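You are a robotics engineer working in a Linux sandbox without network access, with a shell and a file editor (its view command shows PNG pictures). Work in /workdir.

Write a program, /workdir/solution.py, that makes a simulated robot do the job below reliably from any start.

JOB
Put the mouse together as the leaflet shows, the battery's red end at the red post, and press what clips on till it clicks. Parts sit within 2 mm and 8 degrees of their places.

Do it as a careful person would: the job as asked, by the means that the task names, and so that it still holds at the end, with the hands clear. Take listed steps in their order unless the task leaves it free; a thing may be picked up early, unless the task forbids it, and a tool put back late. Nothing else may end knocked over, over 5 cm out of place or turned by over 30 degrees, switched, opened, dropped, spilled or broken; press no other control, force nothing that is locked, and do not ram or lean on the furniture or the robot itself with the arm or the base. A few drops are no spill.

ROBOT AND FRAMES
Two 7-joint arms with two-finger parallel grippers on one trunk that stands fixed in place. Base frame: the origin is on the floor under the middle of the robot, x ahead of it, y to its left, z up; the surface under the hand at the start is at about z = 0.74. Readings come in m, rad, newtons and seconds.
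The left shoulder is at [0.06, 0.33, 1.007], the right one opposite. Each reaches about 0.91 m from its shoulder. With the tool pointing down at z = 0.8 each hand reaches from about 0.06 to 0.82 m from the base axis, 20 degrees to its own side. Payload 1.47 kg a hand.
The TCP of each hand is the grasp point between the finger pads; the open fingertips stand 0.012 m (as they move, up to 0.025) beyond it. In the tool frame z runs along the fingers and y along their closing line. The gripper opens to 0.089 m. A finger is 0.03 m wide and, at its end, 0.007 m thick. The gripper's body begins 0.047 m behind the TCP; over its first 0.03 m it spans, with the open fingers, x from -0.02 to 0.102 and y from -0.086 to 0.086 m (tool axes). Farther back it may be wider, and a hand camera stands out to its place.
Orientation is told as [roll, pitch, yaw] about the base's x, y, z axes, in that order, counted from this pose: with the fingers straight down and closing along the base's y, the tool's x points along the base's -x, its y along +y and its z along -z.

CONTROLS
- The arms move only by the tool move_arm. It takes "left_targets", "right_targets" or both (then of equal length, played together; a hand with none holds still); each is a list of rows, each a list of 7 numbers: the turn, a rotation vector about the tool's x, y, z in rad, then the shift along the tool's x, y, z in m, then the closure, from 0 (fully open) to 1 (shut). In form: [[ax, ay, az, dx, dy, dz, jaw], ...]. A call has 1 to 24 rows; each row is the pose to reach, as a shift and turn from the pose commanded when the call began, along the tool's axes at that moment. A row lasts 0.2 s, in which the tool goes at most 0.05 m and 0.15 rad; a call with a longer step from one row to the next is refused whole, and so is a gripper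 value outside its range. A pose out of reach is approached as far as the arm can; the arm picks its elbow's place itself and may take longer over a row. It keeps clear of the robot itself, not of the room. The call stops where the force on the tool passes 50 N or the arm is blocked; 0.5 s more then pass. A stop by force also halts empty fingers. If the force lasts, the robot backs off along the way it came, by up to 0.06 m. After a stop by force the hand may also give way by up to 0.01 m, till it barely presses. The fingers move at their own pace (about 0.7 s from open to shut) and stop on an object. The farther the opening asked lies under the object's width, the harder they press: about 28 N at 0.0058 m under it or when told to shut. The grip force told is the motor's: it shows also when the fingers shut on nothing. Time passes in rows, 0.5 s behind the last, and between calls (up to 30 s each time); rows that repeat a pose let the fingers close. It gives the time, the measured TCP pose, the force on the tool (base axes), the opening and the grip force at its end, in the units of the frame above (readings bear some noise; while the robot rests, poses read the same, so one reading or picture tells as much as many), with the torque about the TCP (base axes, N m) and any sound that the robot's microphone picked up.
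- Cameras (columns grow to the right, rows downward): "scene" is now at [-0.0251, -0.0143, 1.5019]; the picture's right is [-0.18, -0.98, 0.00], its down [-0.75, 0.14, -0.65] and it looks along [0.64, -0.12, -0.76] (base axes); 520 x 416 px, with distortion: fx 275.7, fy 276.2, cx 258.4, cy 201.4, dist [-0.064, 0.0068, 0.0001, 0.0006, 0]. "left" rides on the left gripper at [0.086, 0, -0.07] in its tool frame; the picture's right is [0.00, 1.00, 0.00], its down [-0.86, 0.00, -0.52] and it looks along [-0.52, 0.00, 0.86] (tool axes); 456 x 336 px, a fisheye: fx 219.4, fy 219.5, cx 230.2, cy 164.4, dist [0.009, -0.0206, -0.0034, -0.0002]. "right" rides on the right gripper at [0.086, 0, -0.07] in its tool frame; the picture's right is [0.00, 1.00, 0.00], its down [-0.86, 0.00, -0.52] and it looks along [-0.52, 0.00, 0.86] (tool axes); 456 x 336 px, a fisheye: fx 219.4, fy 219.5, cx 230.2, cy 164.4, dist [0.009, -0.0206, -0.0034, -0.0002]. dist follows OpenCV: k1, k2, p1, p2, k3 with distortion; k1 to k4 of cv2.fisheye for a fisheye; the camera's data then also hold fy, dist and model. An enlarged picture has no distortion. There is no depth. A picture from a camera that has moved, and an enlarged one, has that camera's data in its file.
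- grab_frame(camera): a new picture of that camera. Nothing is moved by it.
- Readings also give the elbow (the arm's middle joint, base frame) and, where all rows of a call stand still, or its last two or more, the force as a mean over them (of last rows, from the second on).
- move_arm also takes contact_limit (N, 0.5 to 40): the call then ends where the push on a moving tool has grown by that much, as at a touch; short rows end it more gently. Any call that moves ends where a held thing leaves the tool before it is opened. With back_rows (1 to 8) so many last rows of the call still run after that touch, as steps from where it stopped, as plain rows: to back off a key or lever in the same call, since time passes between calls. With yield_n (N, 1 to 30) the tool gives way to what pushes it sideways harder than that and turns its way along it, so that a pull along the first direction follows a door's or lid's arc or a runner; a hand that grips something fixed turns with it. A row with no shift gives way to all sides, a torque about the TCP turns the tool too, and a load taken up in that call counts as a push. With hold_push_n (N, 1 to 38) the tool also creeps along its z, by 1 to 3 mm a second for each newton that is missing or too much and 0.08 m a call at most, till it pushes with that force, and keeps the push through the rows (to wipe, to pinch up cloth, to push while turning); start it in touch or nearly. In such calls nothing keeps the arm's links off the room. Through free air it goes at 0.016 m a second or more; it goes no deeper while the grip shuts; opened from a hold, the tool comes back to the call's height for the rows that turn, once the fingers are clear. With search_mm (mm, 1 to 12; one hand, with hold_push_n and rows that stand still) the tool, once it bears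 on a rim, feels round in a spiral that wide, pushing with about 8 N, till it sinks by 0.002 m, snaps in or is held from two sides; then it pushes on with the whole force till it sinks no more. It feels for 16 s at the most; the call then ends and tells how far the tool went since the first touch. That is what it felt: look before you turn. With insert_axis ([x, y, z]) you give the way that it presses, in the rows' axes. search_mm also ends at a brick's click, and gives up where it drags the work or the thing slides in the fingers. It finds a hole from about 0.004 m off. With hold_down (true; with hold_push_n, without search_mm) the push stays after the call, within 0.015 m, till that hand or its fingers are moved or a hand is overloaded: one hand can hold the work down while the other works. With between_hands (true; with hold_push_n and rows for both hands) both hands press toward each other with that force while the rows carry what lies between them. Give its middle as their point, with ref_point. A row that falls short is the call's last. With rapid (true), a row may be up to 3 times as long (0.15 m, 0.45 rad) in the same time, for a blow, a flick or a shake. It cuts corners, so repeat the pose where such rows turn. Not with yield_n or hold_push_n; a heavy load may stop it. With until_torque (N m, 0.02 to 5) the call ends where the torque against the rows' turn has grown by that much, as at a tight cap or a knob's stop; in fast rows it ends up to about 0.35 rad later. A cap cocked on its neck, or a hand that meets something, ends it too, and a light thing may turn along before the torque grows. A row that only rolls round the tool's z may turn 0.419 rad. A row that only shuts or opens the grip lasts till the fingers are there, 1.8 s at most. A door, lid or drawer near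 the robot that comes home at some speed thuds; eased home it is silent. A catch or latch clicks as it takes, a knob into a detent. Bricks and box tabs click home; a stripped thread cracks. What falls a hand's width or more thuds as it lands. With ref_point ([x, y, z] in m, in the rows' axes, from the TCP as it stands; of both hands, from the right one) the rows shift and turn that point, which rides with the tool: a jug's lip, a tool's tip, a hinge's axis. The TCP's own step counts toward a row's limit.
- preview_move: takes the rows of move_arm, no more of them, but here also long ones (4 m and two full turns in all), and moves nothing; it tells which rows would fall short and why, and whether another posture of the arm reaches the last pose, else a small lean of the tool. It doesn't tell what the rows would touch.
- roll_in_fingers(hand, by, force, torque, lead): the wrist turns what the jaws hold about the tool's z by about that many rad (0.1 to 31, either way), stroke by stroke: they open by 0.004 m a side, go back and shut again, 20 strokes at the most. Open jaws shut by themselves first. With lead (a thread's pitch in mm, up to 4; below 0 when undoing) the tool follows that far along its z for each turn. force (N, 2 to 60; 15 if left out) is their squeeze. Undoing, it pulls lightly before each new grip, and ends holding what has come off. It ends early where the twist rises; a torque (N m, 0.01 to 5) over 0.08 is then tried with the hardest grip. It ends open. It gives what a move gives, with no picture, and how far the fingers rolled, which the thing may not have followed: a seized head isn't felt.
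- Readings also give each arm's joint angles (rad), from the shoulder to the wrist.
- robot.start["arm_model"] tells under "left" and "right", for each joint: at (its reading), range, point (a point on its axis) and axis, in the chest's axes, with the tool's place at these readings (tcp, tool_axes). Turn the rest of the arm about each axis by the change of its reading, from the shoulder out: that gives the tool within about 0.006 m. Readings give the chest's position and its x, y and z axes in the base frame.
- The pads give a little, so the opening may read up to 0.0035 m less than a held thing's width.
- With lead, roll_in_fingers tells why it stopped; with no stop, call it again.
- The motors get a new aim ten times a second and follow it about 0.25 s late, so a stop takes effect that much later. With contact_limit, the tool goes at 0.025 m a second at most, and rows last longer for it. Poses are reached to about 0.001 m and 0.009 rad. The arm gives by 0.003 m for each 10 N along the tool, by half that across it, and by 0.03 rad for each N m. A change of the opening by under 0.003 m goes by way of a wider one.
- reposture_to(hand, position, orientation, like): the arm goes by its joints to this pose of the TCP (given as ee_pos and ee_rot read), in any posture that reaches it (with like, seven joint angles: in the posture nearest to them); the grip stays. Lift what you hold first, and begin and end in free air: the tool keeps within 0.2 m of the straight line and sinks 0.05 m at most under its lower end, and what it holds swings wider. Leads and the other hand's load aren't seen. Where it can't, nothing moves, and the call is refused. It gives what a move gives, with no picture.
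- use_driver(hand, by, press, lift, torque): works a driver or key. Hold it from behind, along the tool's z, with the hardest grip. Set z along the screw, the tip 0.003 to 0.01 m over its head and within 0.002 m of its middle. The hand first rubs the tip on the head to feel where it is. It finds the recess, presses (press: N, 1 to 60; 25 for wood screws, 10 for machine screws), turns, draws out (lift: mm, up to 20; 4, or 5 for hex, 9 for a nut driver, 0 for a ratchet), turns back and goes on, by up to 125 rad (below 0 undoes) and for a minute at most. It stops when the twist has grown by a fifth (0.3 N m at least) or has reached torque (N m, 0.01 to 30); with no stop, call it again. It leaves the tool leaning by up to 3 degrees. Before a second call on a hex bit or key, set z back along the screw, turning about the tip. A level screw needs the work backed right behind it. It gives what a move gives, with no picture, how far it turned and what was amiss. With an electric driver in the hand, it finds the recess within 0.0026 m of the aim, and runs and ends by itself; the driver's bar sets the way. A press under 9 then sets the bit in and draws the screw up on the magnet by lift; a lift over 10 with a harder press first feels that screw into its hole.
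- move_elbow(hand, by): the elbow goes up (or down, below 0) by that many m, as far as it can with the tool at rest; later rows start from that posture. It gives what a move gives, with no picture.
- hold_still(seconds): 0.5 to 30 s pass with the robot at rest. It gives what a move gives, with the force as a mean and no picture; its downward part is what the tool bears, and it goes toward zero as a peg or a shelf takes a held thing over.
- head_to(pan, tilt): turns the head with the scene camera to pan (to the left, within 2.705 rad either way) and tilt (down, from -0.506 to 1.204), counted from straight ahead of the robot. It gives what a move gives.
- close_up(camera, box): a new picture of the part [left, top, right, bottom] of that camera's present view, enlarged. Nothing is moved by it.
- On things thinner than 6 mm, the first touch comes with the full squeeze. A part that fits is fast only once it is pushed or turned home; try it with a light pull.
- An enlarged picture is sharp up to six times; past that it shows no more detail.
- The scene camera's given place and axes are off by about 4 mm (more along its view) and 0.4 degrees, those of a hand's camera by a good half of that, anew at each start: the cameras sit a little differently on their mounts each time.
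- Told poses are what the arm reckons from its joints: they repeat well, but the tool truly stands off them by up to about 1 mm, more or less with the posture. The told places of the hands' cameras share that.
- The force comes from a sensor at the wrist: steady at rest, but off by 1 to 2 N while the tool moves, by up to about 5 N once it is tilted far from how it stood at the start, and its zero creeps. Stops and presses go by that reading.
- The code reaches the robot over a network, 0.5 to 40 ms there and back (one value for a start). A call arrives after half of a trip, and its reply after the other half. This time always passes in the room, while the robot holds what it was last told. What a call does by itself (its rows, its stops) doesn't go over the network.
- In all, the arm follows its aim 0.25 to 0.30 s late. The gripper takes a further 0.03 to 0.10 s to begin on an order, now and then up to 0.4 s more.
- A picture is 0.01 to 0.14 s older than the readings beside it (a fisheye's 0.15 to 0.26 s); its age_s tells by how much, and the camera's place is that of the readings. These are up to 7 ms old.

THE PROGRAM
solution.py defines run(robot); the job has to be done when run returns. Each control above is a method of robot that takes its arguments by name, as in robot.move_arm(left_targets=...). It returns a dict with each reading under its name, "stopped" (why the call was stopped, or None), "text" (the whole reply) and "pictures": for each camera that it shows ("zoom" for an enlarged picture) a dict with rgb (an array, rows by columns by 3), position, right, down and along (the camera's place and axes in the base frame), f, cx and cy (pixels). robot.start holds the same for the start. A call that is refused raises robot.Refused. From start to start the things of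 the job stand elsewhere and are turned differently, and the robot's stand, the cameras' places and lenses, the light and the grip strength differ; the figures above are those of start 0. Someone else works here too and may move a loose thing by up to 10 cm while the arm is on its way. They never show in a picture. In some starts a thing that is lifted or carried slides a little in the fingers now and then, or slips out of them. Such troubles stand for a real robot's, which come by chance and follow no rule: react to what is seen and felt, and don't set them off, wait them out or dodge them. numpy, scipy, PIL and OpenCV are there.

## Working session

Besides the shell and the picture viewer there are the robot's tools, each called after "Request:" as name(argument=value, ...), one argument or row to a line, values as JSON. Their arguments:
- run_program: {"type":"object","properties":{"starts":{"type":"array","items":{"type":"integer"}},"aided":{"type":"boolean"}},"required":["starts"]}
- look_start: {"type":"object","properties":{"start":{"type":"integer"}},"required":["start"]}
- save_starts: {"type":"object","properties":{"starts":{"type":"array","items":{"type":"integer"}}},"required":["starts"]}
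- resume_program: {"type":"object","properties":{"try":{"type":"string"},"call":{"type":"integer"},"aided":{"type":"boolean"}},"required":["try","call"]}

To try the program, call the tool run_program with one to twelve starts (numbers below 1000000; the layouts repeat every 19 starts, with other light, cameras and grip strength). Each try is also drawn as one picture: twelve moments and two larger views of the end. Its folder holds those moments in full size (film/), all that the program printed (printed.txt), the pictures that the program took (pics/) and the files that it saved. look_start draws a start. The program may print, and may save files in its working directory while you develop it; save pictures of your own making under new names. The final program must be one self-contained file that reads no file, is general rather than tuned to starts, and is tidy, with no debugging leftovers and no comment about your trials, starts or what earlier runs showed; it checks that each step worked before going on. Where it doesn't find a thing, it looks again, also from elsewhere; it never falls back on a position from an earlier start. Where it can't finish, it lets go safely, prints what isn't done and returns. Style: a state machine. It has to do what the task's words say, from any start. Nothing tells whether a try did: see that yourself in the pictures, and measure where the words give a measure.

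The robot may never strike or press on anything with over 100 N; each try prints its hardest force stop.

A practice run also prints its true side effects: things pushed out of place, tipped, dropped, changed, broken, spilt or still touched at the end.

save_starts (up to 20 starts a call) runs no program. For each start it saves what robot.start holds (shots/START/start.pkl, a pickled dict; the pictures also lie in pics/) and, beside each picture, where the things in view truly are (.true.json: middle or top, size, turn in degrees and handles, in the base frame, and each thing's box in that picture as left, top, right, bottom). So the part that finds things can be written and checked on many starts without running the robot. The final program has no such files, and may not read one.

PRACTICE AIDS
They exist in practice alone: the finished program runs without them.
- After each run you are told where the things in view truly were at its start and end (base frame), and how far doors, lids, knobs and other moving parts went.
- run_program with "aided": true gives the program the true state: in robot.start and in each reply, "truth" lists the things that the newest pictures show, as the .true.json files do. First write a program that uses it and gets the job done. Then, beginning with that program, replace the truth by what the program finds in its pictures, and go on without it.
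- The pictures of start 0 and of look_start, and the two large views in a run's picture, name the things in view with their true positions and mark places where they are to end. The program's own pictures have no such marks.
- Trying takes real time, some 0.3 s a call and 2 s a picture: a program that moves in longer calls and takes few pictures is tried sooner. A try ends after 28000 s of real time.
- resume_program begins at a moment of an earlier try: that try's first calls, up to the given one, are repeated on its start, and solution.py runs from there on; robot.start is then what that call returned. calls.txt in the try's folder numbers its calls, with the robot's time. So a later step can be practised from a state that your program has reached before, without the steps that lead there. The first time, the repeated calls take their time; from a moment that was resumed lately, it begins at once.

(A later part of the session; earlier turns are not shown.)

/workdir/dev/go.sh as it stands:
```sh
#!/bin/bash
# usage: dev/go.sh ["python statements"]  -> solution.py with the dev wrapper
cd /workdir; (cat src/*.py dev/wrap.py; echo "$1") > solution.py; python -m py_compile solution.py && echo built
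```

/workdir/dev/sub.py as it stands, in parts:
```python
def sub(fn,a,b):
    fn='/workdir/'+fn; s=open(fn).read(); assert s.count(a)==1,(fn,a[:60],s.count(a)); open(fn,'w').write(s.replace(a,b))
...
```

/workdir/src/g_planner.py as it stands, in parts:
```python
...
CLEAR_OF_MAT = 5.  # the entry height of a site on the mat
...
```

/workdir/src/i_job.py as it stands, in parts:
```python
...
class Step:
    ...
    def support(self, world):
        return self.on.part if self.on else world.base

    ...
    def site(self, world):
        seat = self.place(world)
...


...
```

```bash
cd /workdir; cat src/h_hands.py
```

```text
# ---------------------------------------------------------------- taking and placing

SQUEEZE = 6.5  # how far under a part's width the fingers are told to shut
GIVE = 0.5  # of the arm, in millimetres to the newton

Load = collections.namedtuple('Load', 'arm part held width source')


class Hands:
    """Takes parts, carries them, lets them go and presses on them."""

    def __init__(self, rig, pilot, eyes):
        self.rig, self.pilot, self.eyes, self.load = rig, pilot, eyes, None

    @property
    def holding(self):
        return self.load is not None and abs(self.load.arm.opening - self.load.width) < 2.5

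    def sight(self, arm, thing, pose, play, axes=np.eye(3), point=None, half=None):
        """Corrects a pose that is nearly known by one picture from where the hand is."""
        kind, screens = thing.kind, self.pilot.world.screens(thing)
        point = apply(pose, kind.mesh.centre) if point is None else point
        view = self.eyes.hand_view(arm, point, half or kind.mesh.radius + 10)
        near, far = (judge(kind, fit(kind.mesh, pose, [view], play, reaches, screens, kind.paints, axes), [view], screens)
                     for reaches in ((6, 4, 3, 3), (20, 14, 10, 6, 4, 3, 3)))
        return far if far.score > near.score + 0.3 else near

    def take(self, part, transfer):
        arm, kind, world = transfer.arm, part.kind, self.pilot.world
        goal = transfer.source @ transfer.held
        standoff = max(tip_of(transfer.width) - apply(inverse(transfer.held), kind.mesh.hull)[:, 2].min(), 5) + 3
        arm.jaw = transfer.width + 2 * transfer.gaps[0]
        self.pilot.travel(arm, arm.within_reach(moved(goal @ shift(z=-standoff - HOVER / 2), HOVER / 2 * EZ), 4), rest=5)
        seen = self.sight(arm, part, transfer.source, (1, 1, 0.2, 0.003, 0.003, 0.03))
        if seen.score < 0:
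            raise Failure(f'the {kind.name} is not where it was seen')
        part.pose, goal = seen.pose, seen.pose @ transfer.held
        arm.go(goal @ shift(z=-standoff - 2), stride=8, rest=2)
        for _ in range(3):
            if not arm.run([goal], stride=2.5, rest=1, contact_limit=4.) or (inverse(arm.pose) @ goal)[2, 3] < 1.5:
                break
            arm.go(arm.aim @ shift(z=-3), rest=2)
        else:
            raise Failure(f'the fingers met something on their way to the {kind.name}')
        corners = apply(goal, finger_corners(transfer.width))
        if (corners[:, 2] - world.floor(corners)).min() < 0.9:
            arm.run([moved(goal, -2.5 * EZ)], stride=0.6, contact_limit=2.)
        else:
            arm.settle(goal, within=0.45)
        arm.jaw = max(transfer.width - SQUEEZE, 0)
        stopped = arm.run([arm.aim], rest=2)
        if stopped or not transfer.width - 3.5 < arm.opening < transfer.width + 1.5:
            raise Failure(f'the fingers shut to {arm.opening:.1f} mm on the {kind.name}, not to {transfer.width:.1f} mm')
        slip = (inverse(goal) @ arm.pose)[:3, 3]
        self.load, part.pose = Load(arm, part, transfer.held @ shift(slip[0], 0, slip[2]), arm.opening, part.pose), None
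        arm.go(moved(arm.aim, 8 * EZ), stride=4)
        arm.go(arm.within_reach(moved(arm.aim, HOVER * EZ), 4), stride=15)

    def hover(self, target, entry):
        arm, part, held = self.load[:3]
        hull = apply(inverse(held), part.kind.mesh.hull)
        self.pilot.travel(arm, arm.within_reach(moved(target @ held, (entry + HOVER) * EZ), 4), [(hull.min(0), hull.max(0))], 5)
        if not self.holding:
            raise Failure(f'the {part.kind.name} has slipped out of the fingers')

    def carry(self, target, site):
        """Brings the load over its target and looks at both; the target as it then appears."""
        (arm, part, held), world = self.load[:3], self.pilot.world
        self.hover(target, site.entry)
        seen = self.sight(arm, part, arm.pose @ inverse(held), (0.4, 0.2, 0.6, 0.01, 0.05, 0.01), arm.pose[:3, :3])
        self.load = self.load._replace(held=inverse(seen.pose) @ arm.pose)
        if angle_of(inverse(held) @ self.load.held) > 15 * DEG:
            raise Failure(f'the {part.kind.name} has turned in the fingers')
        if site.support is None:
            return target
        part.pose = seen.pose
        support = self.sight(arm, site.support, site.support.pose, (0.7, 0.7, 0.2, 1e-3, 1e-3, 0.004),
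                             point=apply(target, part.kind.mesh.centre), half=40)
        part.pose, change = None, support.pose @ inverse(site.support.pose)
        if site.support is not world.board:
            world.shift_mouse(change)
        return change @ target

    def lower(self, target, site, lift):
        """Lowers the load on to a target that is so far above its rest, feeling for the way in; how high it stays."""
        arm, _, held = self.load[:3]
        goal, aside, clicks = target @ held, 0.15 * site.aside, self.rig.clicks
        arm.go(moved(goal, (20 if site.aside.any() else max(site.entry - lift, 0) + 3) * EZ + site.aside), stride=8, rest=2)
        free = arm.force
        if site.aside.any():
            arm.run([moved(goal, 2.5 * EZ + site.aside), moved(goal, 2.5 * EZ + aside)], stride=1.5, contact_limit=3.)
            if arm.pose[2, 3] > goal[2, 3] + site.entry:
                return arm.pose[2, 3] - goal[2, 3]
        for k in range(7):
            arm.run([moved(goal, aside - 0.8 * (lift < 0.5) * EZ)], stride=1, rest=2, contact_limit=4. + min(k, 3))
            left, push = arm.pose[2, 3] - goal[2, 3], arm.force - free
            entered = left + lift < site.entry - 1.5
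            if left < 0.9 or not self.holding or self.rig.clicks != clicks or entered and (k or site.entry == CLEAR_OF_MAT):
                break
            if np.linalg.norm(push[:2]) > max(0.3 * push[2], 1.2):
                aside = aside + 0.5 * unit(push * [1, 1, 0])
            elif not entered:
                aside = rot(EZ * 2.4 * k) @ EX * (0.6 + 0.15 * k)
                arm.go(moved(goal, aside + (left + 1.5) * EZ), rest=1)
        return left

    def push(self, arm, bottom, forces):
        """Pushes down toward a height, each time harder, until something clicks."""
        clicks, start = self.rig.clicks, arm.aim
        for force in forces:
            if self.rig.clicks == clicks:
                arm.run([moved(start, (bottom - start[2, 3] - GIVE * force) * EZ)], stride=1, contact_limit=float(force))

    def release(self, gap):
        """Opens the fingers a little and draws them back."""
        arm, part, held, width, _ = self.load
        part.pose, self.load = arm.pose @ inverse(held), None
        arm.set_jaw(width + 0.5 + 2 * gap, rest=3)
        self.withdraw(arm)

    @staticmethod
    def withdraw(arm):
        start = arm.aim
        arm.go(start @ shift(z=-10), stride=4)
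        arm.go(arm.within_reach(moved(start @ shift(z=-HOVER), HOVER / 2 * EZ), 4), stride=12)

    def put_back(self):
        """Returns the load to where it was taken from."""
        arm, source = self.load.arm, self.load.source
        arm.go(arm.within_reach(moved(arm.aim, 15 * EZ), 4), stride=4)
        self.hover(source, 0)
        arm.go(moved(source @ self.load.held, 10 * EZ), stride=8)
        arm.run([source @ self.load.held], stride=1, rest=1, contact_limit=3.)
        self.release(1.5)

    def shove(self, part, shove):
        """Pushes a part along the floor with shut fingers."""
        arm, way = shove.arm, unit(shove.sweep)
        arm.jaw = 0
        self.pilot.travel(arm, moved(shove.start, HOVER * EZ), rest=2)
        arm.go(moved(shove.start, 12 * EZ), stride=8, rest=2)
        arm.run([moved(shove.start, -0.7 * EZ)], stride=2, rest=1, contact_limit=3.)
        arm.run([moved(arm.aim, shove.sweep + 2 * way)], stride=2, rest=2, contact_limit=8.)
        part.pose = shove.outcome
        arm.go(moved(arm.aim, 3 * EZ - way), arm.within_reach(moved(arm.aim, HOVER * EZ - way), 4), stride=8)

    def clear(self, arm, clipped):
        """Gets a hand free after a step has failed; what is clipped on already is let go where it is."""
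        self.rig.call('hold_still', seconds=1.)
        if self.holding:
            return self.release(1.) if clipped else self.put_back()
        if self.load:
            part, fallen = self.load.part, arm.pose @ inverse(self.load.held)
            part.pose, self.load = moved(fallen, -self.pilot.world.gap_under(part.kind, fallen) * EZ), None
        arm.aim = arm.pose
        if arm.opening > arm.jaw + 1:
            arm.set_jaw(arm.opening + 4, rest=3)
        if arm.pose[2, 3] < self.pilot.world.station[2, 3] + CRUISE:
            self.withdraw(arm)

    def press(self, part, seat, spot, forces):
        """Presses a part into its seat with shut fingers, whose tips are to be over the spot's frame, unless it is covered."""
        def top(pose, kind=part.kind):
            points = apply(inverse(spot) @ pose, kind.cloud)
            return points[(np.abs(points[:, :2]) < [13, 7.1]).all(1), 2].max(initial=0)

        if max(top(thing.pose, thing.kind) for thing in self.pilot.world.mouse) > top(seat) + 2:
            return
        poses = [spot @ frame(tool_axes(heading), (0, 0, top(seat) + tip_of(0))) for heading in (0, np.pi)]
        costs = np.array([Planner.reach_costs(arm, poses) + 0.5 * (arm is not self.pilot.out) for arm in self.rig.arms])
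        a, k = np.unravel_index(costs.argmin(), costs.shape)
        arm, goal, high = self.rig.arms[a], poses[k], max(top(part.pose) - top(seat), 0)
        arm.jaw = 0
        self.pilot.travel(arm, moved(goal, HOVER * EZ), rest=2)
        arm.go(moved(goal, (high + 3) * EZ), stride=10, rest=2)
        self.push(arm, goal[2, 3] - 1, forces)
        self.withdraw(arm)
```

```bash
cd /workdir; cat src/i_job.py
```

```text
# ---------------------------------------------------------------- the job

CLIP_FORCES = 5, 9, 14, 20
TILES = [(x, y, 0) for y in (-150, 40) for x in (0, 210, -210)]  # places on the mat from which all of it can be seen


class Step:
    """One part to go in.

    The seat is given in the frame of the base, or of the part that it goes on.  The part starts into its seat at the
    entry height, till where it keeps so far behind, and it may be let go at one of the lifts above the seat.  The spot
    on the base is where fingers can press it.
    """

    def __init__(self, kind, seat, entry, spot, lifts=(0,), behind=0., on=None, clips=False):
        self.part, self.seat, self.entry, self.spot = Thing(kind), seat, entry, spot
        self.lifts, self.behind, self.on, self.clips = lifts, behind, on, clips

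    def support(self, world):
        return self.on.part if self.on else world.base

    def place(self, world):
        return self.support(world).pose @ self.seat

    def site(self, world):
        seat = self.place(world)
        arrivals = [(moved(seat, lift * EZ), 0.15 * lift) for lift in self.lifts]
        return Site(arrivals, (), seat, self.support(world), self.entry, -self.behind * seat[:3, 0])


def leaflet_steps():
    across = turn(EZ, 90 * DEG)
    lens = Step(LENS, shift(17, 0, 4), 5, shift(24))
    board = Step(CIRCUIT_BOARD, shift(29.1, 0, 9), 10, shift(39.1) @ across)
    return [Step(RECEIVER, shift(-29, 14, 4), 5, shift(-29, 18)),
            Step(BATTERY, shift(-21.5, 0, 11), 12, shift(-21.5), lifts=range(6), clips=True),
            *(Step(WEIGHT, shift(-5, side * 17, 12.5), 5, shift(-5, side * 20)) for side in (1, -1)), lens, board,
            *(Step(SWITCH, shift(3.95, side * 13.03, 1.6), 3, shift(36, side * 16.5), on=board, clips=True) for side in (1, -1)),
            Step(WHEEL, shift(10, 0, 13), 5, shift(39.1), lifts=(0, 1), on=board),
            Step(BUTTON, shift(0, 0, 6.6), 7, shift(10), on=lens, clips=True),
            *(Step(cover, shift(z=4), 8.5, shift(21.6, side * 27.4) @ across, lifts=(4, 5, 6), clips=True)
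              for cover, side in ((PINK_COVER, 1), (GREY_COVER, -1))),
            Step(PALM_SHELL, shift(z=4), 5, shift(-18) @ across, behind=2.2, clips=True)]


class Assembly:
    """The state machine: each state is a method that returns the next state."""

    TRIES, PLANS = 16, 20  # the most failures and plans for one part

    def __init__(self, robot):
        self.rig = Rig(robot)
        self.pilot = Pilot(self.rig)
        self.eyes = Eyes(self.rig, self.pilot)
        self.scout, self.hands = Scout(self.rig, self.pilot, self.eyes), Hands(self.rig, self.pilot, self.eyes)
        self.steps, self.done = leaflet_steps(), 0
        self.world = self.planner = self.part = self.site = self.transfer = self.target = None
        self.tally, self.tried = collections.Counter(), []

    @property
    def step(self):
        return self.steps[self.done]

    @property
    def clips_done(self):
        return [step for step in self.steps[:self.done] if step.clips]

    @property
    def clipped(self):
        return self.done < len(self.steps) and self.step.clips and self.rig.clicks > len(self.clips_done)

    def run(self, state=None):
        state = state or self.get_ready
        while state:
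            try:
                state = state()
            except Failure as failure:
                print(f'{state.__name__}: {failure}')
                self.tally['failures'] += 1
                state = self.recover if self.tally['failures'] < self.TRIES else self.give_up

    def get_ready(self):
        self.pilot.start()
        view = self.scout.find_station()
        self.world = self.scout.world
        self.world.parts, self.planner = [step.part for step in self.steps], Planner(self.world, self.rig.arms)
        self.scout.survey(self.world.parts, view)
        return self.calibrate

    def calibrate(self):
        for arm in sorted(self.rig.arms, key=lambda arm: np.linalg.norm(self.world.base.middle - arm.shoulder)):
            if arm not in self.eyes.calibrated:
                self.eyes.calibrate(arm)
        return self.next_step

    def next_step(self):
        self.tally.clear()
        self.tried.clear()
        if self.rig.clicks < len(self.clips_done):
            return self.clip_again
        self.rig.clicks = len(self.clips_done)
        if self.done == len(self.steps):
            return self.finish
        self.part = self.step.part
        return self.locate

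    def clip_again(self):
        due = len(self.clips_done)
        try:
            for step in self.clips_done[::-1]:
                if self.rig.clicks < due:
                    self.hands.press(step.part, step.part.pose, self.world.base.pose @ step.spot, CLIP_FORCES)
        except Failure as failure:
            print(f'clip_again: {failure}')
        if self.rig.clicks < due:
            print('A clip was not heard to close.')
        self.rig.clicks = due
        return self.next_step

    def find(self):
        world, part, turn_now = self.world, self.part, self.tally['searches'] % 4
        self.tally['searches'] += 1
        if turn_now in (0, 2):
            self.pilot.park()
            loose = [other for other in world.parts if not other.seated] if turn_now else [part]
            self.scout.survey(loose, self.scout.overview(world.station, ROAM))
        elif turn_now == 1:
            self.scout.look_round(part, [world.base.middle], 85, self.step.place(world))
        else:
            self.scout.look_round(part, apply(world.station, TILES), 130, self.step.place(world))
        if part.pose is None:
            raise Failure(f'the {part.kind.name} is not to be seen')
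        return self.locate

    def locate(self):
        part = self.part
        if part.pose is None:
            return self.find
        if not self.scout.locate(part):
            part.pose = None
            raise Failure(f'the {part.kind.name} is not where it was thought to be')
        if self.pressable(part.pose):
            return self.check
        for other in self.world.neighbours(part, 35):
            if not self.scout.locate(other):
                other.pose = None
        return self.plan

    def plan(self):
        def repeats(transfer):
            return sum(1 + (other.arm is transfer.arm) for other in self.tried
                       if abs(other.width - transfer.width) < 0.01 and other.held[:3, 2] @ transfer.held[:3, 2] > 0.99)

        self.tally['plans'] += 1
        if self.tally['plans'] > self.PLANS:
            return self.give_up
        self.site = self.step.site(self.world)
        transfers = self.planner.transfers(self.part, [self.site]) if self.tally['grabs'] < 3 else []
        if not transfers:
            return self.shove
        self.transfer = min(transfers, key=lambda transfer: transfer.cost + 0.6 * repeats(transfer))
        self.target = self.transfer.target
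        self.tried.append(self.transfer)
        return self.take

    def shove(self):
        shove = self.planner.shove(self.part, (self.tally['shoves'] + self.tally['failures']) // 2)
        self.tally['shoves'] += 1
        self.tally['grabs'] = 0
        if shove is None:
            raise Failure(f'the {self.part.kind.name} can neither be gripped nor pushed where it lies')
        self.hands.shove(self.part, shove)
        return self.locate

    def take(self):
        self.tally['grabs'] += 1
        self.hands.take(self.part, self.transfer)
        self.tally['grabs'] = self.tally['looks'] = self.tally['presses'] = 0
        return self.carry

    def carry(self):
        self.tally['looks'] += 1
        self.target = self.hands.carry(self.target, self.transfer.site)
        return self.place

    def place(self):
        arm, site = self.transfer.arm, self.transfer.site
        lift = self.transfer.target[2, 3] - site.rest[2, 3]
        left = self.hands.lower(self.target, site, lift)
        if not self.hands.holding:
            raise Failure(f'the {self.part.kind.name} has slipped out of the fingers')
        if not self.clipped and left > 1.6 and left + lift > site.entry - 1.5:
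            if self.tally['looks'] > 2:
                raise Failure(f'the {self.part.kind.name} stays {left:.1f} mm above its place')
            arm.go(moved(arm.aim, 10 * EZ), stride=4)
            return self.carry
        if site is self.site and self.step.clips and lift < 0.5 and not self.clipped:
            self.hands.push(arm, arm.pose[2, 3] - left - 0.5, CLIP_FORCES[:2])
        self.hands.release(self.transfer.gaps[1])
        return self.check if site is self.site else self.locate

    def misfit(self, pose):
        """How far the middle of the part is from its seat at this pose, and by what angle it is turned."""
        kind, seat = self.part.kind, self.step.place(self.world)
        return apply(pose, kind.mesh.centre) - apply(seat, kind.mesh.centre), kind.apart(pose, seat)[1]

    def pressable(self, pose):
        offset, angle = self.misfit(pose)
        return np.linalg.norm(offset[:2]) < 3 and offset[2] < self.step.entry + 1 and angle < 15 * DEG and self.tally['presses'] < 3

    def check(self):
        step, part = self.step, self.part
        seat = step.place(self.world)
        seen = self.scout.inspect(part, seat)
        offset, angle = self.misfit(part.pose)
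        sits = seen and np.linalg.norm(offset) < 1.4 and angle < 6 * DEG
        if self.clipped or sits and (not step.clips or self.tally['presses'] > 1):
            part.pose, part.seated = seat, True
            self.done += 1
            return self.next_step
        if self.pressable(part.pose) and (seen or not self.tally['presses']):
            return self.press
        self.tally['presses'] = 3
        raise Failure(f'the {part.kind.name} does not sit in its seat')

    def press(self):
        step = self.step
        self.tally['presses'] += 1
        self.hands.press(step.part, step.place(self.world), self.world.base.pose @ step.spot, CLIP_FORCES if step.clips else (6,))
        return self.check

    def recover(self):
        if self.planner is None:
            return self.get_ready
        if self.pilot.out:
            self.hands.clear(self.pilot.out, self.clipped)
        if len(self.eyes.calibrated) < 2:
            return self.calibrate
        return self.finish if self.done == len(self.steps) else self.check if self.clipped else self.locate

    def give_up(self):
        try:
            if self.pilot.out:
                self.hands.clear(self.pilot.out, self.clipped)
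                self.pilot.park()
        except Failure as failure:
            print(f'give_up: {failure}')
        print('Not done; still to go in:', ', '.join(step.part.kind.name for step in self.steps[self.done:]))

    def finish(self):
        self.pilot.park()
        print('The mouse is put together.')
```

```bash
cd /workdir; cat src/g_planner.py; cat dev/wrap.py
```

```text
# ---------------------------------------------------------------- planning the grips

OFFSETS = np.arange(-22., 22.5)  # of the fingers, sideways from the middle of what they pinch
DEPTHS = np.arange(0, 13, 0.5)  # of the fingers, beyond the least that holds
LEAST_OVERLAP = 1.7
# Room kept round the fingers, how far each stands off the part while open, and what it costs to have no more.
MARGINS = ((2.5, 3., 0.), (1.6, 2., 0.3), (1., 1.4, 0.8), (0.6, 1., 1.6), (0.25, 0.7, 3.), (-0.3, 0.5, 6.))
HAND_MARGIN = 4.
HOVER = 30.
MAT_ROWS = np.arange(-135, 61, 10)
TRANSFER_COST = 3.
STEEPEST_LEAN = 76 * DEG
CLEAR_OF_MAT = 5.  # the entry height of a site on the mat

Grip = collections.namedtuple('Grip', 'pose width costs')
Stance = collections.namedtuple('Stance', 'site pose grip costs margins reach')
Transfer = collections.namedtuple('Transfer', 'arm held width source target site gaps cost')
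Shove = collections.namedtuple('Shove', 'arm start sweep outcome')


class Site:
    """A place for a part: the poses in which it can be let go there and is taken again, each with a cost.

    The site is on a support.  A part starts into it at the entry height over its pose at rest; till then it keeps aside.
    """

    def __init__(self, arrivals=(), departures=(), rest=None, support=None, entry=CLEAR_OF_MAT, aside=np.zeros(3)):
        self.arrivals, self.departures, self.rest = arrivals, departures, rest
        self.support, self.entry, self.aside = support, entry, aside


def depth_limits(points, boxes, margin):
    """For each offset, how far the boxes can go along z before a point comes within the margin of them."""
    limits = np.full(len(OFFSETS), np.inf)
    x, y, z = points.T
    for low, high in boxes:
        middle, half = (low[0] + high[0]) / 2, (high[0] - low[0]) / 2 + margin
        near = (y > low[1] - margin) & (y < high[1] + margin) & (z < high[2] + margin + DEPTHS[-1])
        near &= np.abs(x - middle) < half + OFFSETS[-1]
        if near.any():
            lowest = np.full(2001, np.inf)
            np.minimum.at(lowest, np.round((x[near] - middle) * 10).astype(int) + 1000, z[near])
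            lowest = minimum_filter1d(lowest, 2 * int(half * 10) + 1)
            limits = np.minimum(limits, lowest[(OFFSETS * 10).astype(int) + 1000] - high[2] - margin)
    return limits


def clear_behind(points, boxes, way):
    """How far back against a way some boxes must be for all the points to lie ahead of them."""
    crossings = np.sort((boxes[:, None] - points[:, None]) / np.where(np.abs(way) < 1e-9, 1e-9, way), axis=2)
    entry, leave = crossings[:, :, 0].max(2), crossings[:, :, 1].min(2)
    return leave[entry < leave].max(initial=-np.inf)


@functools.cache
def grips_of(kind):
    """For each way to pinch a part and each direction to come from: what each offset and depth of the fingers costs."""
    grips, symmetries = [], np.array(kind.symmetries)[:, :3, :3]
    for (axis, faces), angle, side in itertools.product(kind.pinches, np.arange(36) * 10 * DEG, (1, -1)):
        along = rot(axis * angle) @ unit(np.cross(axis, EX if abs(axis[2]) > 0.9 else np.cross(axis, EZ)))
        pose = frame(np.c_[np.cross(side * axis, along), side * axis, along], np.mean([face.mean(0) for face in faces], 0))
        local = [apply(inverse(pose), face) for face in faces]
        width = abs(local[0][:, 1].mean() - local[1][:, 1].mean())
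        if any(abs(grip.width - width) < 0.01 and np.abs(symmetries @ grip.pose[:3, :3] - pose[:3, :3]).max((1, 2)).min() < 0.01
               for grip in grips):
            continue
        pad_end = max(face[:, 2].min() for face in local) + LEAST_OVERLAP + DEPTHS
        overlaps = [np.minimum(PAD_HALF - np.abs(face[:, 0] - OFFSETS[:, None, None]),
                               np.minimum(pad_end[:, None] - face[:, 2], face[:, 2] - pad_end[:, None] + PAD_LENGTH))
                    for face in local]
        overlap = np.minimum(*(face.max(2) for face in overlaps))
        covered = np.mean([np.clip(face / 2, 0, 1).mean(2) for face in overlaps], 0)
        costs = 2.5 * np.exp(LEAST_OVERLAP - overlap) + 1.5 * (1 - covered) + 0.02 * np.abs(OFFSETS[:, None])
        pose = pose @ shift(z=pad_end[0] + PAD_SETBACK - tip_of(width))
        own, boxes = apply(inverse(pose), kind.cloud), hand_boxes(width)
        beside = np.concatenate([finger_boxes(width, width + 6), boxes[:4]])
        limits = np.minimum(depth_limits(own[np.abs(own[:, 1]) > width / 2 + 0.8], beside, 0.7), depth_limits(own, boxes[4:], 3))
        costs[(overlap < LEAST_OVERLAP - 0.01) | (DEPTHS > limits[:, None])] = np.inf
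        if np.isfinite(costs).any():
            grips.append(Grip(pose, width, costs))
    return grips


class Planner:
    """Finds the cheapest chain of transfers that brings a part from where it lies to a site."""

    def __init__(self, world, arms):
        self.world, self.arms = world, arms

    def floor_limits(self, tool, corners):
        """For each offset, how far some corners can go along the tool before they are on the mat or the table."""
        corners = apply(tool, corners)
        corners = corners[np.argsort(corners[:, 2])[:40]] + OFFSETS[:, None, None] * tool[:3, 0]
        to_mat = (self.world.station[2, 3] - corners[..., 2:]) / tool[2, 2]
        return ((self.world.floor(corners + to_mat * tool[:3, 2]) - corners[..., 2]) / tool[2, 2]).min(1)

    def clearance_costs(self, tool, grip, points):
        """What each offset and depth costs among the points, and which of the margins it leaves."""
        costs, margins = np.full(grip.costs.shape, np.inf), np.zeros(grip.costs.shape, int)
        over_floor = (DEPTHS - self.floor_limits(tool, finger_corners(grip.width))[:, None]) * tool[2, 2]
        allowed = np.isfinite(grip.costs) & (over_floor > -0.6)
        if allowed.any():
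            local, boxes = apply(inverse(tool), points), hand_boxes(grip.width + 4)
            limits = np.minimum(depth_limits(local, boxes, HAND_MARGIN),
                                self.floor_limits(tool, corners_of(boxes)) + HAND_MARGIN / tool[2, 2])
            allowed &= DEPTHS <= limits[:, None]
            local = local[(np.abs(local) < [42, grip.width / 2 + 20, 45]).all(1)]
            for k, (margin, gap, cost) in enumerate(MARGINS):
                if allowed.any():
                    limits = depth_limits(local, finger_boxes(grip.width - 0.6, grip.width + 2 * gap), margin)
                    free = allowed & (DEPTHS <= limits[:, None])
                    costs[free], margins[free] = cost + 0.7 * np.exp(-over_floor[free] / 0.7) - 6 * np.minimum(over_floor[free], 0), k
                    allowed &= ~free
        return costs, margins

    def stances(self, part, site, poses):
        """All the ways in which a hand can have a part in one of these poses, given with their costs."""
        kind, grips, options = part.kind, grips_of(part.kind), []
        for (pose, cost), same in itertools.product(poses, kind.symmetries):
            pose = kind.levelled(pose) @ same
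            for k, grip in enumerate(grips):
                tool = pose @ grip.pose
                if -tool[2, 2] > np.cos(STEEPEST_LEAN) and tool[2, 0] > -0.68 and abs(tool[2, 1]) < 0.55:
                    options.append((pose, cost, k, tool))
        if not options:
            return []
        reach = np.transpose([self.reach_costs(arm, [tool @ shift(z=4) for *_, tool in options]) for arm in self.arms])
        points = self.world.obstacles(apply(poses[0][0], kind.mesh.centre), part, kind.mesh.radius + 42, 330)
        found = []
        for (pose, cost, k, tool), arm_costs in zip(options, reach):
            if np.isfinite(arm_costs).any():
                costs, margins = self.clearance_costs(tool, grips[k], points)
                if np.isfinite(costs).any():
                    lean = np.arccos(min(-tool[2, 2], 1)) / (40 * DEG)
                    found.append(Stance(site, pose, k, costs + cost + 0.6 * lean ** 2 + 3 * abs(tool[2, 1]), margins, arm_costs))
        return found

    @staticmethod
    def reach_costs(arm, poses):
        joints, reached = arm.solve(poses)
        slack = np.array([arm.slack(pose) for pose in poses])
        strain = 1.5 * np.exp(-np.maximum(slack, 0) / 15) + 0.03 * joints[:, 6] ** 2 + 0.2 * joints[:, 4] ** 2
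        return np.where(reached & (slack > 5), strain, np.inf)

    def cheapest(self, kind, departures, arrivals, onward):
        """For each site that a part leaves, its cheapest transfers, where going on from a site costs so much."""
        grips, ends, found = grips_of(kind), collections.defaultdict(list), collections.defaultdict(list)
        for stance in arrivals:
            if stance.site in onward:
                ends[stance.grip].append(stance)
        for k, stances in ends.items():
            for a, arm in enumerate(self.arms):
                totals = np.array([stance.costs + stance.reach[a] + onward[stance.site] for stance in stances])
                which, least = totals.argmin(0), totals.min(0) + grips[k].costs + TRANSFER_COST
                for start in departures.get(k, ()):
                    costs = least + start.costs + start.reach[a]
                    cell = np.unravel_index(costs.argmin(), costs.shape)
                    if np.isfinite(costs[cell]):
                        end = stances[which[cell]]
                        found[start.site].append(Transfer(
                            arm, grips[k].pose @ shift(OFFSETS[cell[0]], 0, DEPTHS[cell[1]]), grips[k].width, start.pose,
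                            end.pose, end.site, [MARGINS[stance.margins[cell]][1] for stance in (start, end)], costs[cell]))
        return {site: sorted(transfers, key=lambda transfer: transfer.cost) for site, transfers in found.items()}

    def transfers(self, part, goals):
        """The first transfers of the chains that take a part to one of the goals, the cheapest chain first."""
        kind, here = part.kind, Site()
        departures, onward = collections.defaultdict(list), {goal: 0. for goal in goals}
        for stance in self.stances(part, here, [(part.pose, 0.)]):
            departures[stance.grip].append(stance)
        if not departures:
            return []
        arrivals = [stance for goal in goals for stance in self.stances(part, goal, goal.arrivals)]
        found = self.cheapest(kind, departures, arrivals, onward)
        least = min(((stance.costs + grips_of(kind)[stance.grip].costs).min() + stance.reach.min() for stance in arrivals), default=0)
        for rounds, sites in enumerate((self.open_sites, self.rim_sites, self.other_sites), 2):
            if here in found and found[here][0].cost < least + rounds * (TRANSFER_COST + 1.5):
                break
            for site in sites(part):
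                stances = self.stances(part, site, site.arrivals)
                arrivals += stances
                for stance in self.stances(part, site, site.departures) if site.departures else stances:
                    departures[stance.grip].append(stance)
            for _ in range(5):
                found = self.cheapest(kind, departures, arrivals, onward)
                onward.update({site: transfers[0].cost for site, transfers in found.items() if site is not here})
        return found.get(here, [])

    def clear_spots(self, part, rows, count):
        """Free places on the mat, on some rows along it, that are handy for both arms."""
        world = self.world
        grid = apply(world.station, list(itertools.product(np.arange(-240, 241, 10), rows, [0])))
        free = cKDTree(np.vstack([apply(thing.pose, thing.kind.sparse) for thing in world.things(part)])).query(grid)[0]
        merit = np.minimum(free, part.kind.mesh.radius + 45) - 0.15 * np.max(
            [np.linalg.norm(grid - arm.shoulder, axis=1) for arm in self.arms], 0)
        spots = []
        for _ in range(count):
            spots.append(grid[merit.argmax()])
            merit[np.linalg.norm(grid - spots[-1], axis=1) < 100] = -np.inf
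        return spots

    def on_mat(self, kind, spot, down, yaw):
        attitude = self.world.station[:3, :3] @ rot(EZ * yaw) @ rot(turn_between(down, -EZ))
        middle = spot - ((kind.mesh.hull - kind.mesh.centre) @ attitude[2]).min() * EZ
        return frame(attitude, middle - attitude @ kind.mesh.centre)

    def fits(self, part, pose):
        """Whether a part in this pose keeps clear of the other things."""
        points = np.vstack([apply(thing.pose, thing.kind.sparse) for thing in self.world.things(part)])
        return part.kind.depth(apply(inverse(pose), points[np.linalg.norm(points - pose[:3, 3], axis=1) < 90])).max(initial=-9) < -4

    def sites_at(self, part, spots, layings):
        kind = part.kind
        for spot, laying in itertools.product(spots, layings):
            for yaw in np.arange(12 // kind.folds_about(laying.down)) * 30 * DEG:
                pose, rest = (self.on_mat(kind, spot, side, yaw) for side in (laying.down, laying.rest))
                if self.fits(part, pose):
                    yield Site([(pose, laying.cost)], [(rest, 0.)] if laying.cost else (), pose)

    def open_sites(self, part):
        """Sites within the mat at which a part can be set down to be taken again."""
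        return self.sites_at(part, self.clear_spots(part, MAT_ROWS, 2), [laying for laying in part.kind.layings if not laying.cost])

    def other_sites(self, part):
        """Such sites with the other sides down that the part can rest on, and those where it topples over."""
        kind, pose, spots = part.kind, part.kind.levelled(part.pose), self.clear_spots(part, MAT_ROWS, 2)
        layings = [Laying(down, down) for down in kind.downs if all(down @ laying.down < 0.99 for laying in kind.layings)]
        if -pose[2, :3] @ kind.side_down(pose) < 0.99:
            layings.append(Laying(-pose[2, :3], kind.side_down(pose), 4.))
        toppling = [laying for laying in kind.layings if laying.cost and laying.rest @ kind.side_down(pose) < 0.5]
        yield from self.sites_at(part, spots, layings)
        yield from self.sites_at(part, [spots[0], *self.clear_spots(part, MAT_ROWS[:1], 2)], toppling)

    def rim_sites(self, part):
        """Such sites at the mat's near rim."""
        kind, world = part.kind, self.world
        for spot, laying in itertools.product(self.clear_spots(part, [MAT[2] + 5], 3), kind.layings):
            for ledge in laying.ledges:
                rim = np.cross(ledge, laying.down)
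                along = rot(turn_between(laying.down, -EZ)) @ rim
                pose = self.on_mat(kind, spot, laying.down, -np.arctan2(along[1], along[0]))
                points = apply(inverse(world.station) @ pose, kind.mesh.hull)
                pose = moved(pose, (MAT[2] + laying.margin - points[points[:, 2] < 1, 1].min()) * world.station[:3, 1])
                if self.fits(part, pose):
                    yield Site([(moved(pose, lift * EZ), 0.5 + 0.7 * lift) for lift in (0, 1, 2)], [(pose, 0.)], pose, world.board)

    def shove(self, part, skip):
        """A push that takes a part to where it is easier to grip, leaving out so many of the best; or None."""
        aims = [self.slid(part, rot(EZ * heading * DEG) @ self.world.station[:3, 0] * length)
                for heading, length in itertools.product(range(0, 360, 30), (14, 28, 50, 80))]
        aims = sorted((aim for aim in aims if aim), key=lambda aim: aim[0])
        shoves = ((cost + paddle[0], Shove(*paddle[1:], sweep, outcome)) for cost, sweep, outcome in aims
                  if (paddle := self.paddle(part, sweep)))
        shoves = sorted(itertools.islice(shoves, 5), key=lambda entry: entry[0])
        return shoves[skip % len(shoves)][1] if shoves else None

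    def slid(self, part, sweep):
        """How poorly a part would lie after sliding by the sweep, the sweep and that pose; None if it cannot slide so."""
        world, kind = self.world, part.kind
        others = world.obstacles(part.middle, part, far=200)
        steps = [moved(part.pose, share * sweep) for share in np.linspace(0, 1, 7)]
        nearness = [kind.depth(apply(inverse(pose), others)).max(initial=-60) for pose in steps]
        sunk = [(world.ground(points) > points[:, 2] + 1).mean() for points in (apply(pose, kind.sparse) for pose in steps)]
        if max(nearness) > max(nearness[0] + 0.5, -4) or max(sunk) > sunk[0] + 0.01:
            return None
        pose = kind.levelled(steps[-1])
        on_rim = np.ptp([world.floor(apply(pose, kind.sparse), grown) for grown in (-5, 5)]) > 0
        if not on_rim:
            pose = twisted(pose, turn_between(pose[:3, :3] @ kind.side_down(pose), -EZ), apply(pose, kind.mesh.centre))
            pose = moved(pose, -world.gap_under(kind, pose) * EZ)
        costs = [(stance.costs + grips_of(kind)[stance.grip].costs).min() + stance.reach.min()
                 for stance in self.stances(part, None, [(pose, 0.)])]
        ease = np.log(1e-5 + np.exp(-np.array(costs)).sum())
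        return 0.02 * np.linalg.norm(sweep) + 0.05 * max(nearness[-1], -50) + 5 * on_rim - ease, sweep, pose

    def paddle(self, part, sweep):
        """The cheapest way for shut fingers to push a part by the sweep: its cost, the arm and its first pose; or None."""
        world, way, cloud = self.world, unit(sweep), apply(part.pose, part.kind.cloud)
        others, fingers = world.obstacles(part.middle, part, 70), finger_boxes(0, 0)
        leans = [np.zeros(3)] + [rot(EZ * k * 45 * DEG) @ way * lean * DEG for k in range(8) for lean in (18, 34, 48)]
        tools = [frame(tool_axes(np.arctan2(way[1], way[0]) + heading * DEG, lean), part.middle)
                 for heading in (0, 60, 90, 120, 180, 240, 270, 300) for lean in leans]
        tools = [tool @ shift(z=-tip_of(0)) for tool in tools]
        awkward = [2 * (1 + tool[2, 2]) + 1.5 * (1 - abs(tool[:3, 1] @ way)) + 2 * abs(tool[2, 0]) for tool in tools]
        costs = np.array([self.reach_costs(arm, tools) + awkward for arm in self.arms])
        low, high, best = cloud[:, 2].min(), cloud[:, 2].max(), (np.inf,)
        for a, k in zip(*np.unravel_index(np.argsort(costs, axis=None)[:60], costs.shape)):
            arm, corners = self.arms[a], apply(tools[k], finger_corners(0))
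            edge = corners[corners[:, 2] < corners[:, 2].min() + 1].mean(0)
            for height in np.linspace(low + 3, high - 0.8, 7):
                cost = costs[a, k] + 3 * ((height - low) / (high - low)) ** 2
                if cost >= best[0]:
                    break
                tool = moved(tools[k], [*(part.middle - edge)[:2], height - corners[:, 2].min()])
                behind = clear_behind(apply(inverse(tool), cloud), fingers, way @ tool[:3, :3])
                start = moved(tool, -(behind + min(2, high - height)) * way) if behind > -np.inf else None
                if start is not None:
                    poses = [moved(start, HOVER * EZ)] + [moved(start, share * (sweep + 2 * way)) for share in np.linspace(0, 1, 5)]
                    if all(arm.slack(pose) > 4 and world.room(pose, arm.boxes(pose, 0), others) > 1 for pose in poses):
                        best = cost, arm, start
        return best if best[0] < np.inf else None


# ---- dev only
import pickle, time, traceback
np.set_printoptions(suppress=True, precision=2, linewidth=200)
LOG = []
T0 = time.time()
def pack(v): return dict(jpg=cv2.imencode('.jpg', np.clip(v.rgb * .8, 0, 255).astype('u1'), [1, 96, cv2.IMWRITE_JPEG_SAMPLING_FACTOR, cv2.IMWRITE_JPEG_SAMPLING_FACTOR_444])[1], focal=v.focal, centre=v.centre, pose=v.pose.copy(), fingers=[p for _, p in v.screens])
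def wstate(w): return None if w is None else dict(station=w.station, leaflet=w.leaflet, base=w.base.pose, parts=[(p.kind.name, p.pose) for p in w.parts])
import builtins
NOTES = open('notes.txt', 'w')
def note(*a): builtins.print('[%4.0f]' % (time.time() - T0), *a, flush=True, file=NOTES)
def print(*a): note('!!!', *a); CTX['said'] = CTX.get('said', []) + [' '.join(map(str, a))]
CTX = dict(tag='', calls=0)
def _patch():
    hv, sv, call = Eyes.hand_view, Eyes.scene_view, Rig.call
    def hand_view(self, arm, point, half):
        v = hv(self, arm, point, half)
        LOG.append(dict(tag=CTX['tag'], call=CTX['calls'], side=arm.side, tool=arm.pose, opening=arm.opening, point=point, world=wstate(self.pilot.world), truth=self.rig.readings.get('truth'), **pack(v))); return v
    def scene_view(self, boxes):
        v = sv(self, boxes); LOG.append(dict(tag='scene', call=CTX['calls'], world=wstate(self.pilot.world), truth=self.rig.readings.get('truth'), **pack(v))); return v
    def call2(self, control, **a):
        r = call(self, control, **a); CTX['calls'] += 1
        if r.get('heard') or 'heard' in r['text']: note('   call', CTX['calls'], 'heard', repr(r.get('heard')))
        if r['stopped'] and 'changed by as much' not in r['stopped']: note('   call', CTX['calls'], 'stopped:', r['stopped'])
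        return r
    Eyes.hand_view, Eyes.scene_view, Rig.call = hand_view, scene_view, call2
_patch()
def save_log(): pickle.dump(LOG, open('log.pkl', 'wb'))
def local(w, pose):
    q = inverse(w.station) @ pose
    return '%s e%s' % (q[:3, 3], np.round(Rotation.from_matrix(q[:3, :3]).as_euler('xyz') / DEG, 1))
KIND = {k.name: k for k in list(globals().values()) if isinstance(k, Kind)}
SNAPS = {}
def snapshot(m, state):
    if m.world is None or m.hands.load: return
    SNAPS[CTX['calls']] = dict(state=state, world=wstate(m.world), done=m.done, arms=[(a.mount, a.bias, a.aim, a.jaw) for a in m.rig.arms],
        out=m.pilot.out and m.pilot.out.side, gains={k: list(v) for k, v in m.eyes.mats.items()}, clicks=m.rig.clicks, fix=m.eyes.scene_fix, cal=[a.side for a in m.eyes.calibrated])
def resumed(robot, run, call):
    s = int(run.split('start')[1]); now = dict(robot.start); first = pickle.load(open(f'/workdir/shots/{s % 19}/start.pkl', 'rb'))
    D = pickle.load(open(f'/workdir/runs/{run}/snaps.pkl', 'rb')); S = D[call]; CTX['calls'] = call; SNAPS.update({k: v for k, v in D.items() if k == 'start' or k < call})
    class R:
        start = {**D['start'], **{k: v for k, v in now.items() if k not in ('pictures', 'chest position', 'chest axes', 'arm_model')}}
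        def __getattr__(self, n): return getattr(robot, n)
    m = Assembly(R()); w = World(S['world']['station'], S['world']['leaflet']); w.parts = [x.part for x in m.steps]
    w.base.pose = S['world']['base']
    for i, (p, (_, q)) in enumerate(zip(w.parts, S['world']['parts'])): p.pose = q; p.seated = i < S['done']
    for a, v in zip(m.rig.arms, S['arms']): a.mount, a.bias, a.aim, a.jaw = v
    m.world = m.scout.world = m.pilot.world = w; m.planner = Planner(w, m.rig.arms); m.done = S['done']; side = {a.side: a for a in m.rig.arms}
    m.pilot.out = side.get(S['out']); m.eyes.scene_fix, m.eyes.calibrated = S['fix'], [side[x] for x in S['cal']]
    m.eyes.mats.update({k: v if isinstance(v, list) else [MAT_COLOUR / v] for k, v in S['gains'].items()}); m.rig.clicks = S.get('clicks', len(m.clips_done))
    m.part = m.steps[min(m.done, 12)].part
    return m, getattr(m, S['state'])
def say(t, m):
    a, b = t.source @ t.held, t.target @ t.held
    return '%s>%s c%.1f w%.1f lean %.0f/%.0f gaps %s lift %.0f' % (t.arm.side[0], 'SEAT' if t.site is m.site else ('rim' if t.site.support else 'mat') + str(np.round(-t.target[2, :3], 1)), t.cost, t.width, np.arccos(min(1, -a[2, 2])) / DEG, np.arccos(min(1, -b[2, 2])) / DEG, t.gaps, t.target[2, 3] - t.site.rest[2, 3])
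def nearest(arm):
    m = CTX['m']; w = m.world; load = m.hands.load; out = []; boxes = np.concatenate([finger_boxes(arm.opening, arm.opening), hand_boxes(arm.opening)]); S = inverse(w.station)
    best = (99, '', None, 0)
    for t in w.things():
        if np.linalg.norm(t.middle - arm.pose[:3, 3]) > 150 or (t is m.part and not load): continue
        P = apply(t.pose, t.kind.cloud); q = apply(inverse(arm.pose), P)
        for i, (lo, hi) in enumerate(boxes):
            e = np.maximum(lo - q, q - hi); d = np.linalg.norm(np.maximum(e, 0), axis=1) + np.minimum(e.max(1), 0)
            if d.min() < best[0]: best = (d.min(), t.kind.name, apply(S, P[d.argmin()]), i)
    c = apply(arm.pose, finger_corners(arm.opening)); out.append('floor %.1f' % (c[:, 2] - w.floor(c)).min())
    if best[0] < 3: out.append('finger %.1f %s %s box%d' % (best[0], best[1], np.round(best[2], 1), best[3]))
    return ' '.join(out)
def _patch2():
    def state(name):
        f = getattr(Assembly, name)
        @functools.wraps(f)
        def g(m):
            CTX['tag'] = '%d %s' % (m.done, name); n = len(LOG); c = CTX['calls']
            if name in ('next_step', 'locate', 'find', 'recover', 'check'): snapshot(m, name)
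            if name == 'next_step': note('=== step', m.done, m.step.part.kind.name if m.done < 13 else '', 'call', c); save_log()
            if name == 'next_step' and m.done >= CTX.get('stop', 99): return None
            if name == 'next_step' and CTX.get('all'): return locate_all(m)
            nxt = f(m)
            if name == 'plan' and nxt == m.take: note('  plan', say(m.transfer, m))
            if name == 'calibrate':
                for a in m.rig.arms: d = inverse(MOUNT) @ a.mount; note('cal', a.side, d[:3, 3], rotvec(d) / DEG, a.bias, m.world.station[:3, 3], rotvec(m.world.station) / DEG)
            return nxt
        setattr(Assembly, name, g)
    for name in ('get_ready', 'calibrate', 'next_step', 'find', 'locate', 'plan', 'shove', 'take', 'carry', 'place', 'check', 'press', 'clip_again', 'recover', 'give_up', 'finish'):
        if hasattr(Assembly, name): state(name)
    sight, run, locate, inspect, refined = Hands.sight, Arm.run, Scout.locate, Scout.inspect, World.refined
    def refined2(*a):
        g = refined(*a); CTX['best'][len(a[2])] = max(CTX['best'].get(len(a[2]), -9), round(float(g.score), 1)); return g
    def looked(f):
        def g(self, p, *a):
            n = len(LOG); CTX['best'] = {}; ok = f(self, p, *a); w = self.world
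            if f is locate: note('  located' if ok else '  NOT located', p.kind.name, CTX['best'], local(w, p.pose), 'gap %.2f' % w.gap_under(p.kind, p.pose))
            else: q = p.kind.nearest(p.pose, a[0]); R = w.station[:3, :3]; note('  inspected' if ok else '  NOT inspected', CTX['best'], (p.middle - apply(a[0], p.kind.mesh.centre)) @ R, rotvec(q @ inverse(a[0])) @ R / DEG)
            for l in LOG[n:]: l['fit'] = (p.kind.name, p.pose)
            return ok
        return g
    CTX['best'] = {}; World.refined, Scout.locate, Scout.inspect = staticmethod(refined2), looked(locate), looked(inspect)
    def sight2(self, arm, thing, pose, *a, **k):
        g = sight(self, arm, thing, pose, *a, **k); c = thing.kind.mesh.centre; w = self.pilot.world
        R = arm.pose[:3, :3] if self.load and thing is self.load.part else w.station[:3, :3]
        note('    sight', CTX['tag'], thing.kind.name, 'score %.1f' % g.score, 'shift', (apply(g.pose, c) - apply(pose, c)) @ R, 'turn', rotvec(g.pose @ inverse(pose)) @ R / DEG, 'open %.1f' % arm.opening)
        LOG[-1]['fit'] = (thing.kind.name, g.pose); LOG[-1]['prior'] = pose; return g
    def run2(self, poses, *a, **k):
        r = run(self, poses, *a, **k)
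        if 'contact_limit' in k:
            R = CTX['m'].world.station[:3, :3]; note('      touch' if r else '      free ', CTX['calls'], 'miss', (self.pose[:3, 3] - poses[-1][:3, 3]) @ R, 'F', self.force @ R, k['contact_limit'], nearest(self))
        return r
    shove = Hands.shove
    def shove2(self, part, sh):
        R = CTX['m'].world.station[:3, :3]; note('  shove', sh.arm.side, sh.sweep @ R, 'z', sh.start[:3, 2] @ R, 'y', sh.start[:3, 1] @ R); return shove(self, part, sh)
    Hands.sight, Arm.run, Hands.shove = sight2, run2, shove2
_patch2()
def truth(m, *names):
    T = m.rig.call('grab_frame', camera='scene').get('truth') or []
    note('   truth', *['%s %s y%s t%s' % (t['name'].split()[-1][:4], t['centre'], t['yaw'], t['tilt']) for t in T if any(n in t['name'] for n in names)])
def save_log():
    pickle.dump(LOG, open('log.pkl', 'wb')); pickle.dump(SNAPS, open('snaps.pkl', 'wb'))
def locate_all(m):
    for i, p in sorted(enumerate(m.world.parts), key=lambda e: e[1].middle[1] if e[1].pose is not None else 0):
        if p.kind in ON_STANDS: continue
        CTX['tag'] = '%d all' % i; was = p.pose
        try:
            if p.pose is None: note('UNSEEN', p.kind.name); continue
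            if m.scout.locate(p):
                d, a = p.kind.apart(p.pose, was)
                if d > 4 or a > 0.4: note('     survey was off by %.1f mm %.0f deg' % (d, a / DEG))
        except Failure as f: note('FAIL', p.kind.name, f)
    m.pilot.park(); snapshot(m, 'next_step'); note('snapshot', CTX['calls'])
def run(robot):
    try:
        if RESUME: m, state = resumed(robot, *RESUME)
        else: m, state = Assembly(robot), None; SNAPS['start'] = dict(robot.start)
        CTX['m'] = m; CTX['do'](m) if 'do' in CTX else m.run(state)
        LOG.append(dict(tag='end', world=wstate(m.world)))
    except Exception: traceback.print_exc(file=NOTES); builtins.print(traceback.format_exc()[-400:])
    builtins.print(len(CTX.get('said', [])), CTX.get('said', [''])[-1])
    save_log(); note('end, cpu %.0f' % time.process_time())
RESUME = None
```

```bash
cd /workdir; cat dev/sub.py; python - <<'E'
exec(open('dev/sub.py').read())
sub('src/h_hands.py', "entered and (k or site.entry == CLEAR_OF_MAT)", "entered and (k or not site.snug)")
sub('src/g_planner.py', """    The site is on a support.  A part starts into it at the entry height over its pose at rest; till then it keeps aside.
    \"\"\"

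    def __init__(self, arrivals=(), departures=(), rest=None, support=None, entry=CLEAR_OF_MAT, aside=np.zeros(3)):
        self.arrivals, self.departures, self.rest = arrivals, departures, rest
        self.support, self.entry, self.aside = support, entry, aside
""", """    The site is on a support.  A part starts into it at the entry height over its pose at rest; till then it keeps aside.
    \"\"\"

    def __init__(self, arrivals=(), departures=(), rest=None, support=None, entry=5., aside=np.zeros(3), snug=False):
        self.arrivals, self.departures, self.rest = arrivals, departures, rest
        self.support, self.entry, self.aside, self.snug = support, entry, aside, snug
""")
sub('src/g_planner.py', "CLEAR_OF_MAT = 5.  # the entry height of a site on the mat\n", "")
sub('src/i_job.py', "-self.behind * seat[:3, 0])", "-self.behind * seat[:3, 0], snug=True)")
E
grep -n CLEAR_OF_MAT src/*.py; dev/go.sh "RESUME=('026_start1',338)"
```

```text
def sub(fn,a,b):
    fn='/workdir/'+fn; s=open(fn).read(); assert s.count(a)==1,(fn,a[:60],s.count(a)); open(fn,'w').write(s.replace(a,b))
def between(fn,a,b,new):
    fn='/workdir/'+fn; s=open(fn).read(); assert s.count(a)==1,(fn,a,s.count(a)); i=s.index(a); j=s.index(b,i+1) if b else len(s); open(fn,'w').write(s[:i]+new+s[j:])
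built
```

Request:
resume_program(
  try="026_start1",
  call=338,
  aided=true,
)

```text
start 1: the program ran to its end; ended at 1334 s after 274 calls; force stops 0; side effects: none; picture: runs/029_start1/film.png
truly, at the start (base frame, m): yellow lens middle [0.464, -0.215, 0.747], turned 52.0 degrees; mouse circuit board middle [0.572, 0.032, 0.767], turned -90.0 degrees; mouse battery middle [0.703, 0.048, 0.758], turned 94.0 degrees; red microswitch middle [0.503, 0.029, 0.756], turned -70.0 degrees; white speed button middle [0.772, -0.176, 0.763], turned 142.0 degrees; pink button cover middle [0.546, -0.143, 0.761], turned -23.0 degrees; grey button cover middle [0.481, -0.088, 0.753], turned 86.0 degrees; pink palm shell middle [0.564, -0.214, 0.768], turned 113.0 degrees; green t-shirt middle [0.57, -0.572, 0.773], its own corners (two of the hem, then the upper outer ends) [[0.689, -0.609, 0.746], [0.577, -0.51, 0.746], [0.557, -0.536, 0.745], [0.613, -0.647, 0.745]], the middle of its top edge [0.505, -0.548, 0.749], 20% lying open; yellow basket middle [0.582, -0.566, 0.77], turned -90.0 degrees; green project board middle [0.637, -0.098, 0.753], turned -90.0 degrees
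truly, at the end (base frame, m): yellow lens middle [0.667, -0.114, 0.762], turned 90.0 degrees; mouse circuit board middle [0.667, -0.126, 0.768], turned -89.0 degrees; grey scroll wheel middle [0.667, -0.136, 0.773], turned -89.0 degrees; mouse battery middle [0.666, -0.076, 0.762], turned -89.0 degrees; white speed button middle [0.667, -0.114, 0.774], turned -90.0 degrees; pink button cover middle [0.686, -0.13, 0.771], turned -88.0 degrees; grey button cover middle [0.649, -0.131, 0.771], turned -89.0 degrees; pink palm shell middle [0.667, -0.072, 0.772], turned -89.0 degrees; blue t-shirt middle [0.569, 0.364, 0.773], its own corners (two of the hem, then the upper outer ends) [[0.689, 0.327, 0.746], [0.576, 0.426, 0.746], [0.557, 0.4, 0.745], [0.613, 0.289, 0.745]], the middle of its top edge [0.505, 0.388, 0.749], 20% lying open; cream basket middle [0.582, 0.37, 0.77], turned -90.0 degrees; green t-shirt middle [0.57, -0.572, 0.773], its own corners (two of the hem, then the upper outer ends) [[0.689, -0.609, 0.746], [0.577, -0.51, 0.746], [0.557, -0.536, 0.745], [0.613, -0.647, 0.745]], the middle of its top edge [0.505, -0.548, 0.749], 20% lying open; yellow basket middle [0.582, -0.566, 0.77], turned -90.0 degrees
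4 The mouse is put together.
```

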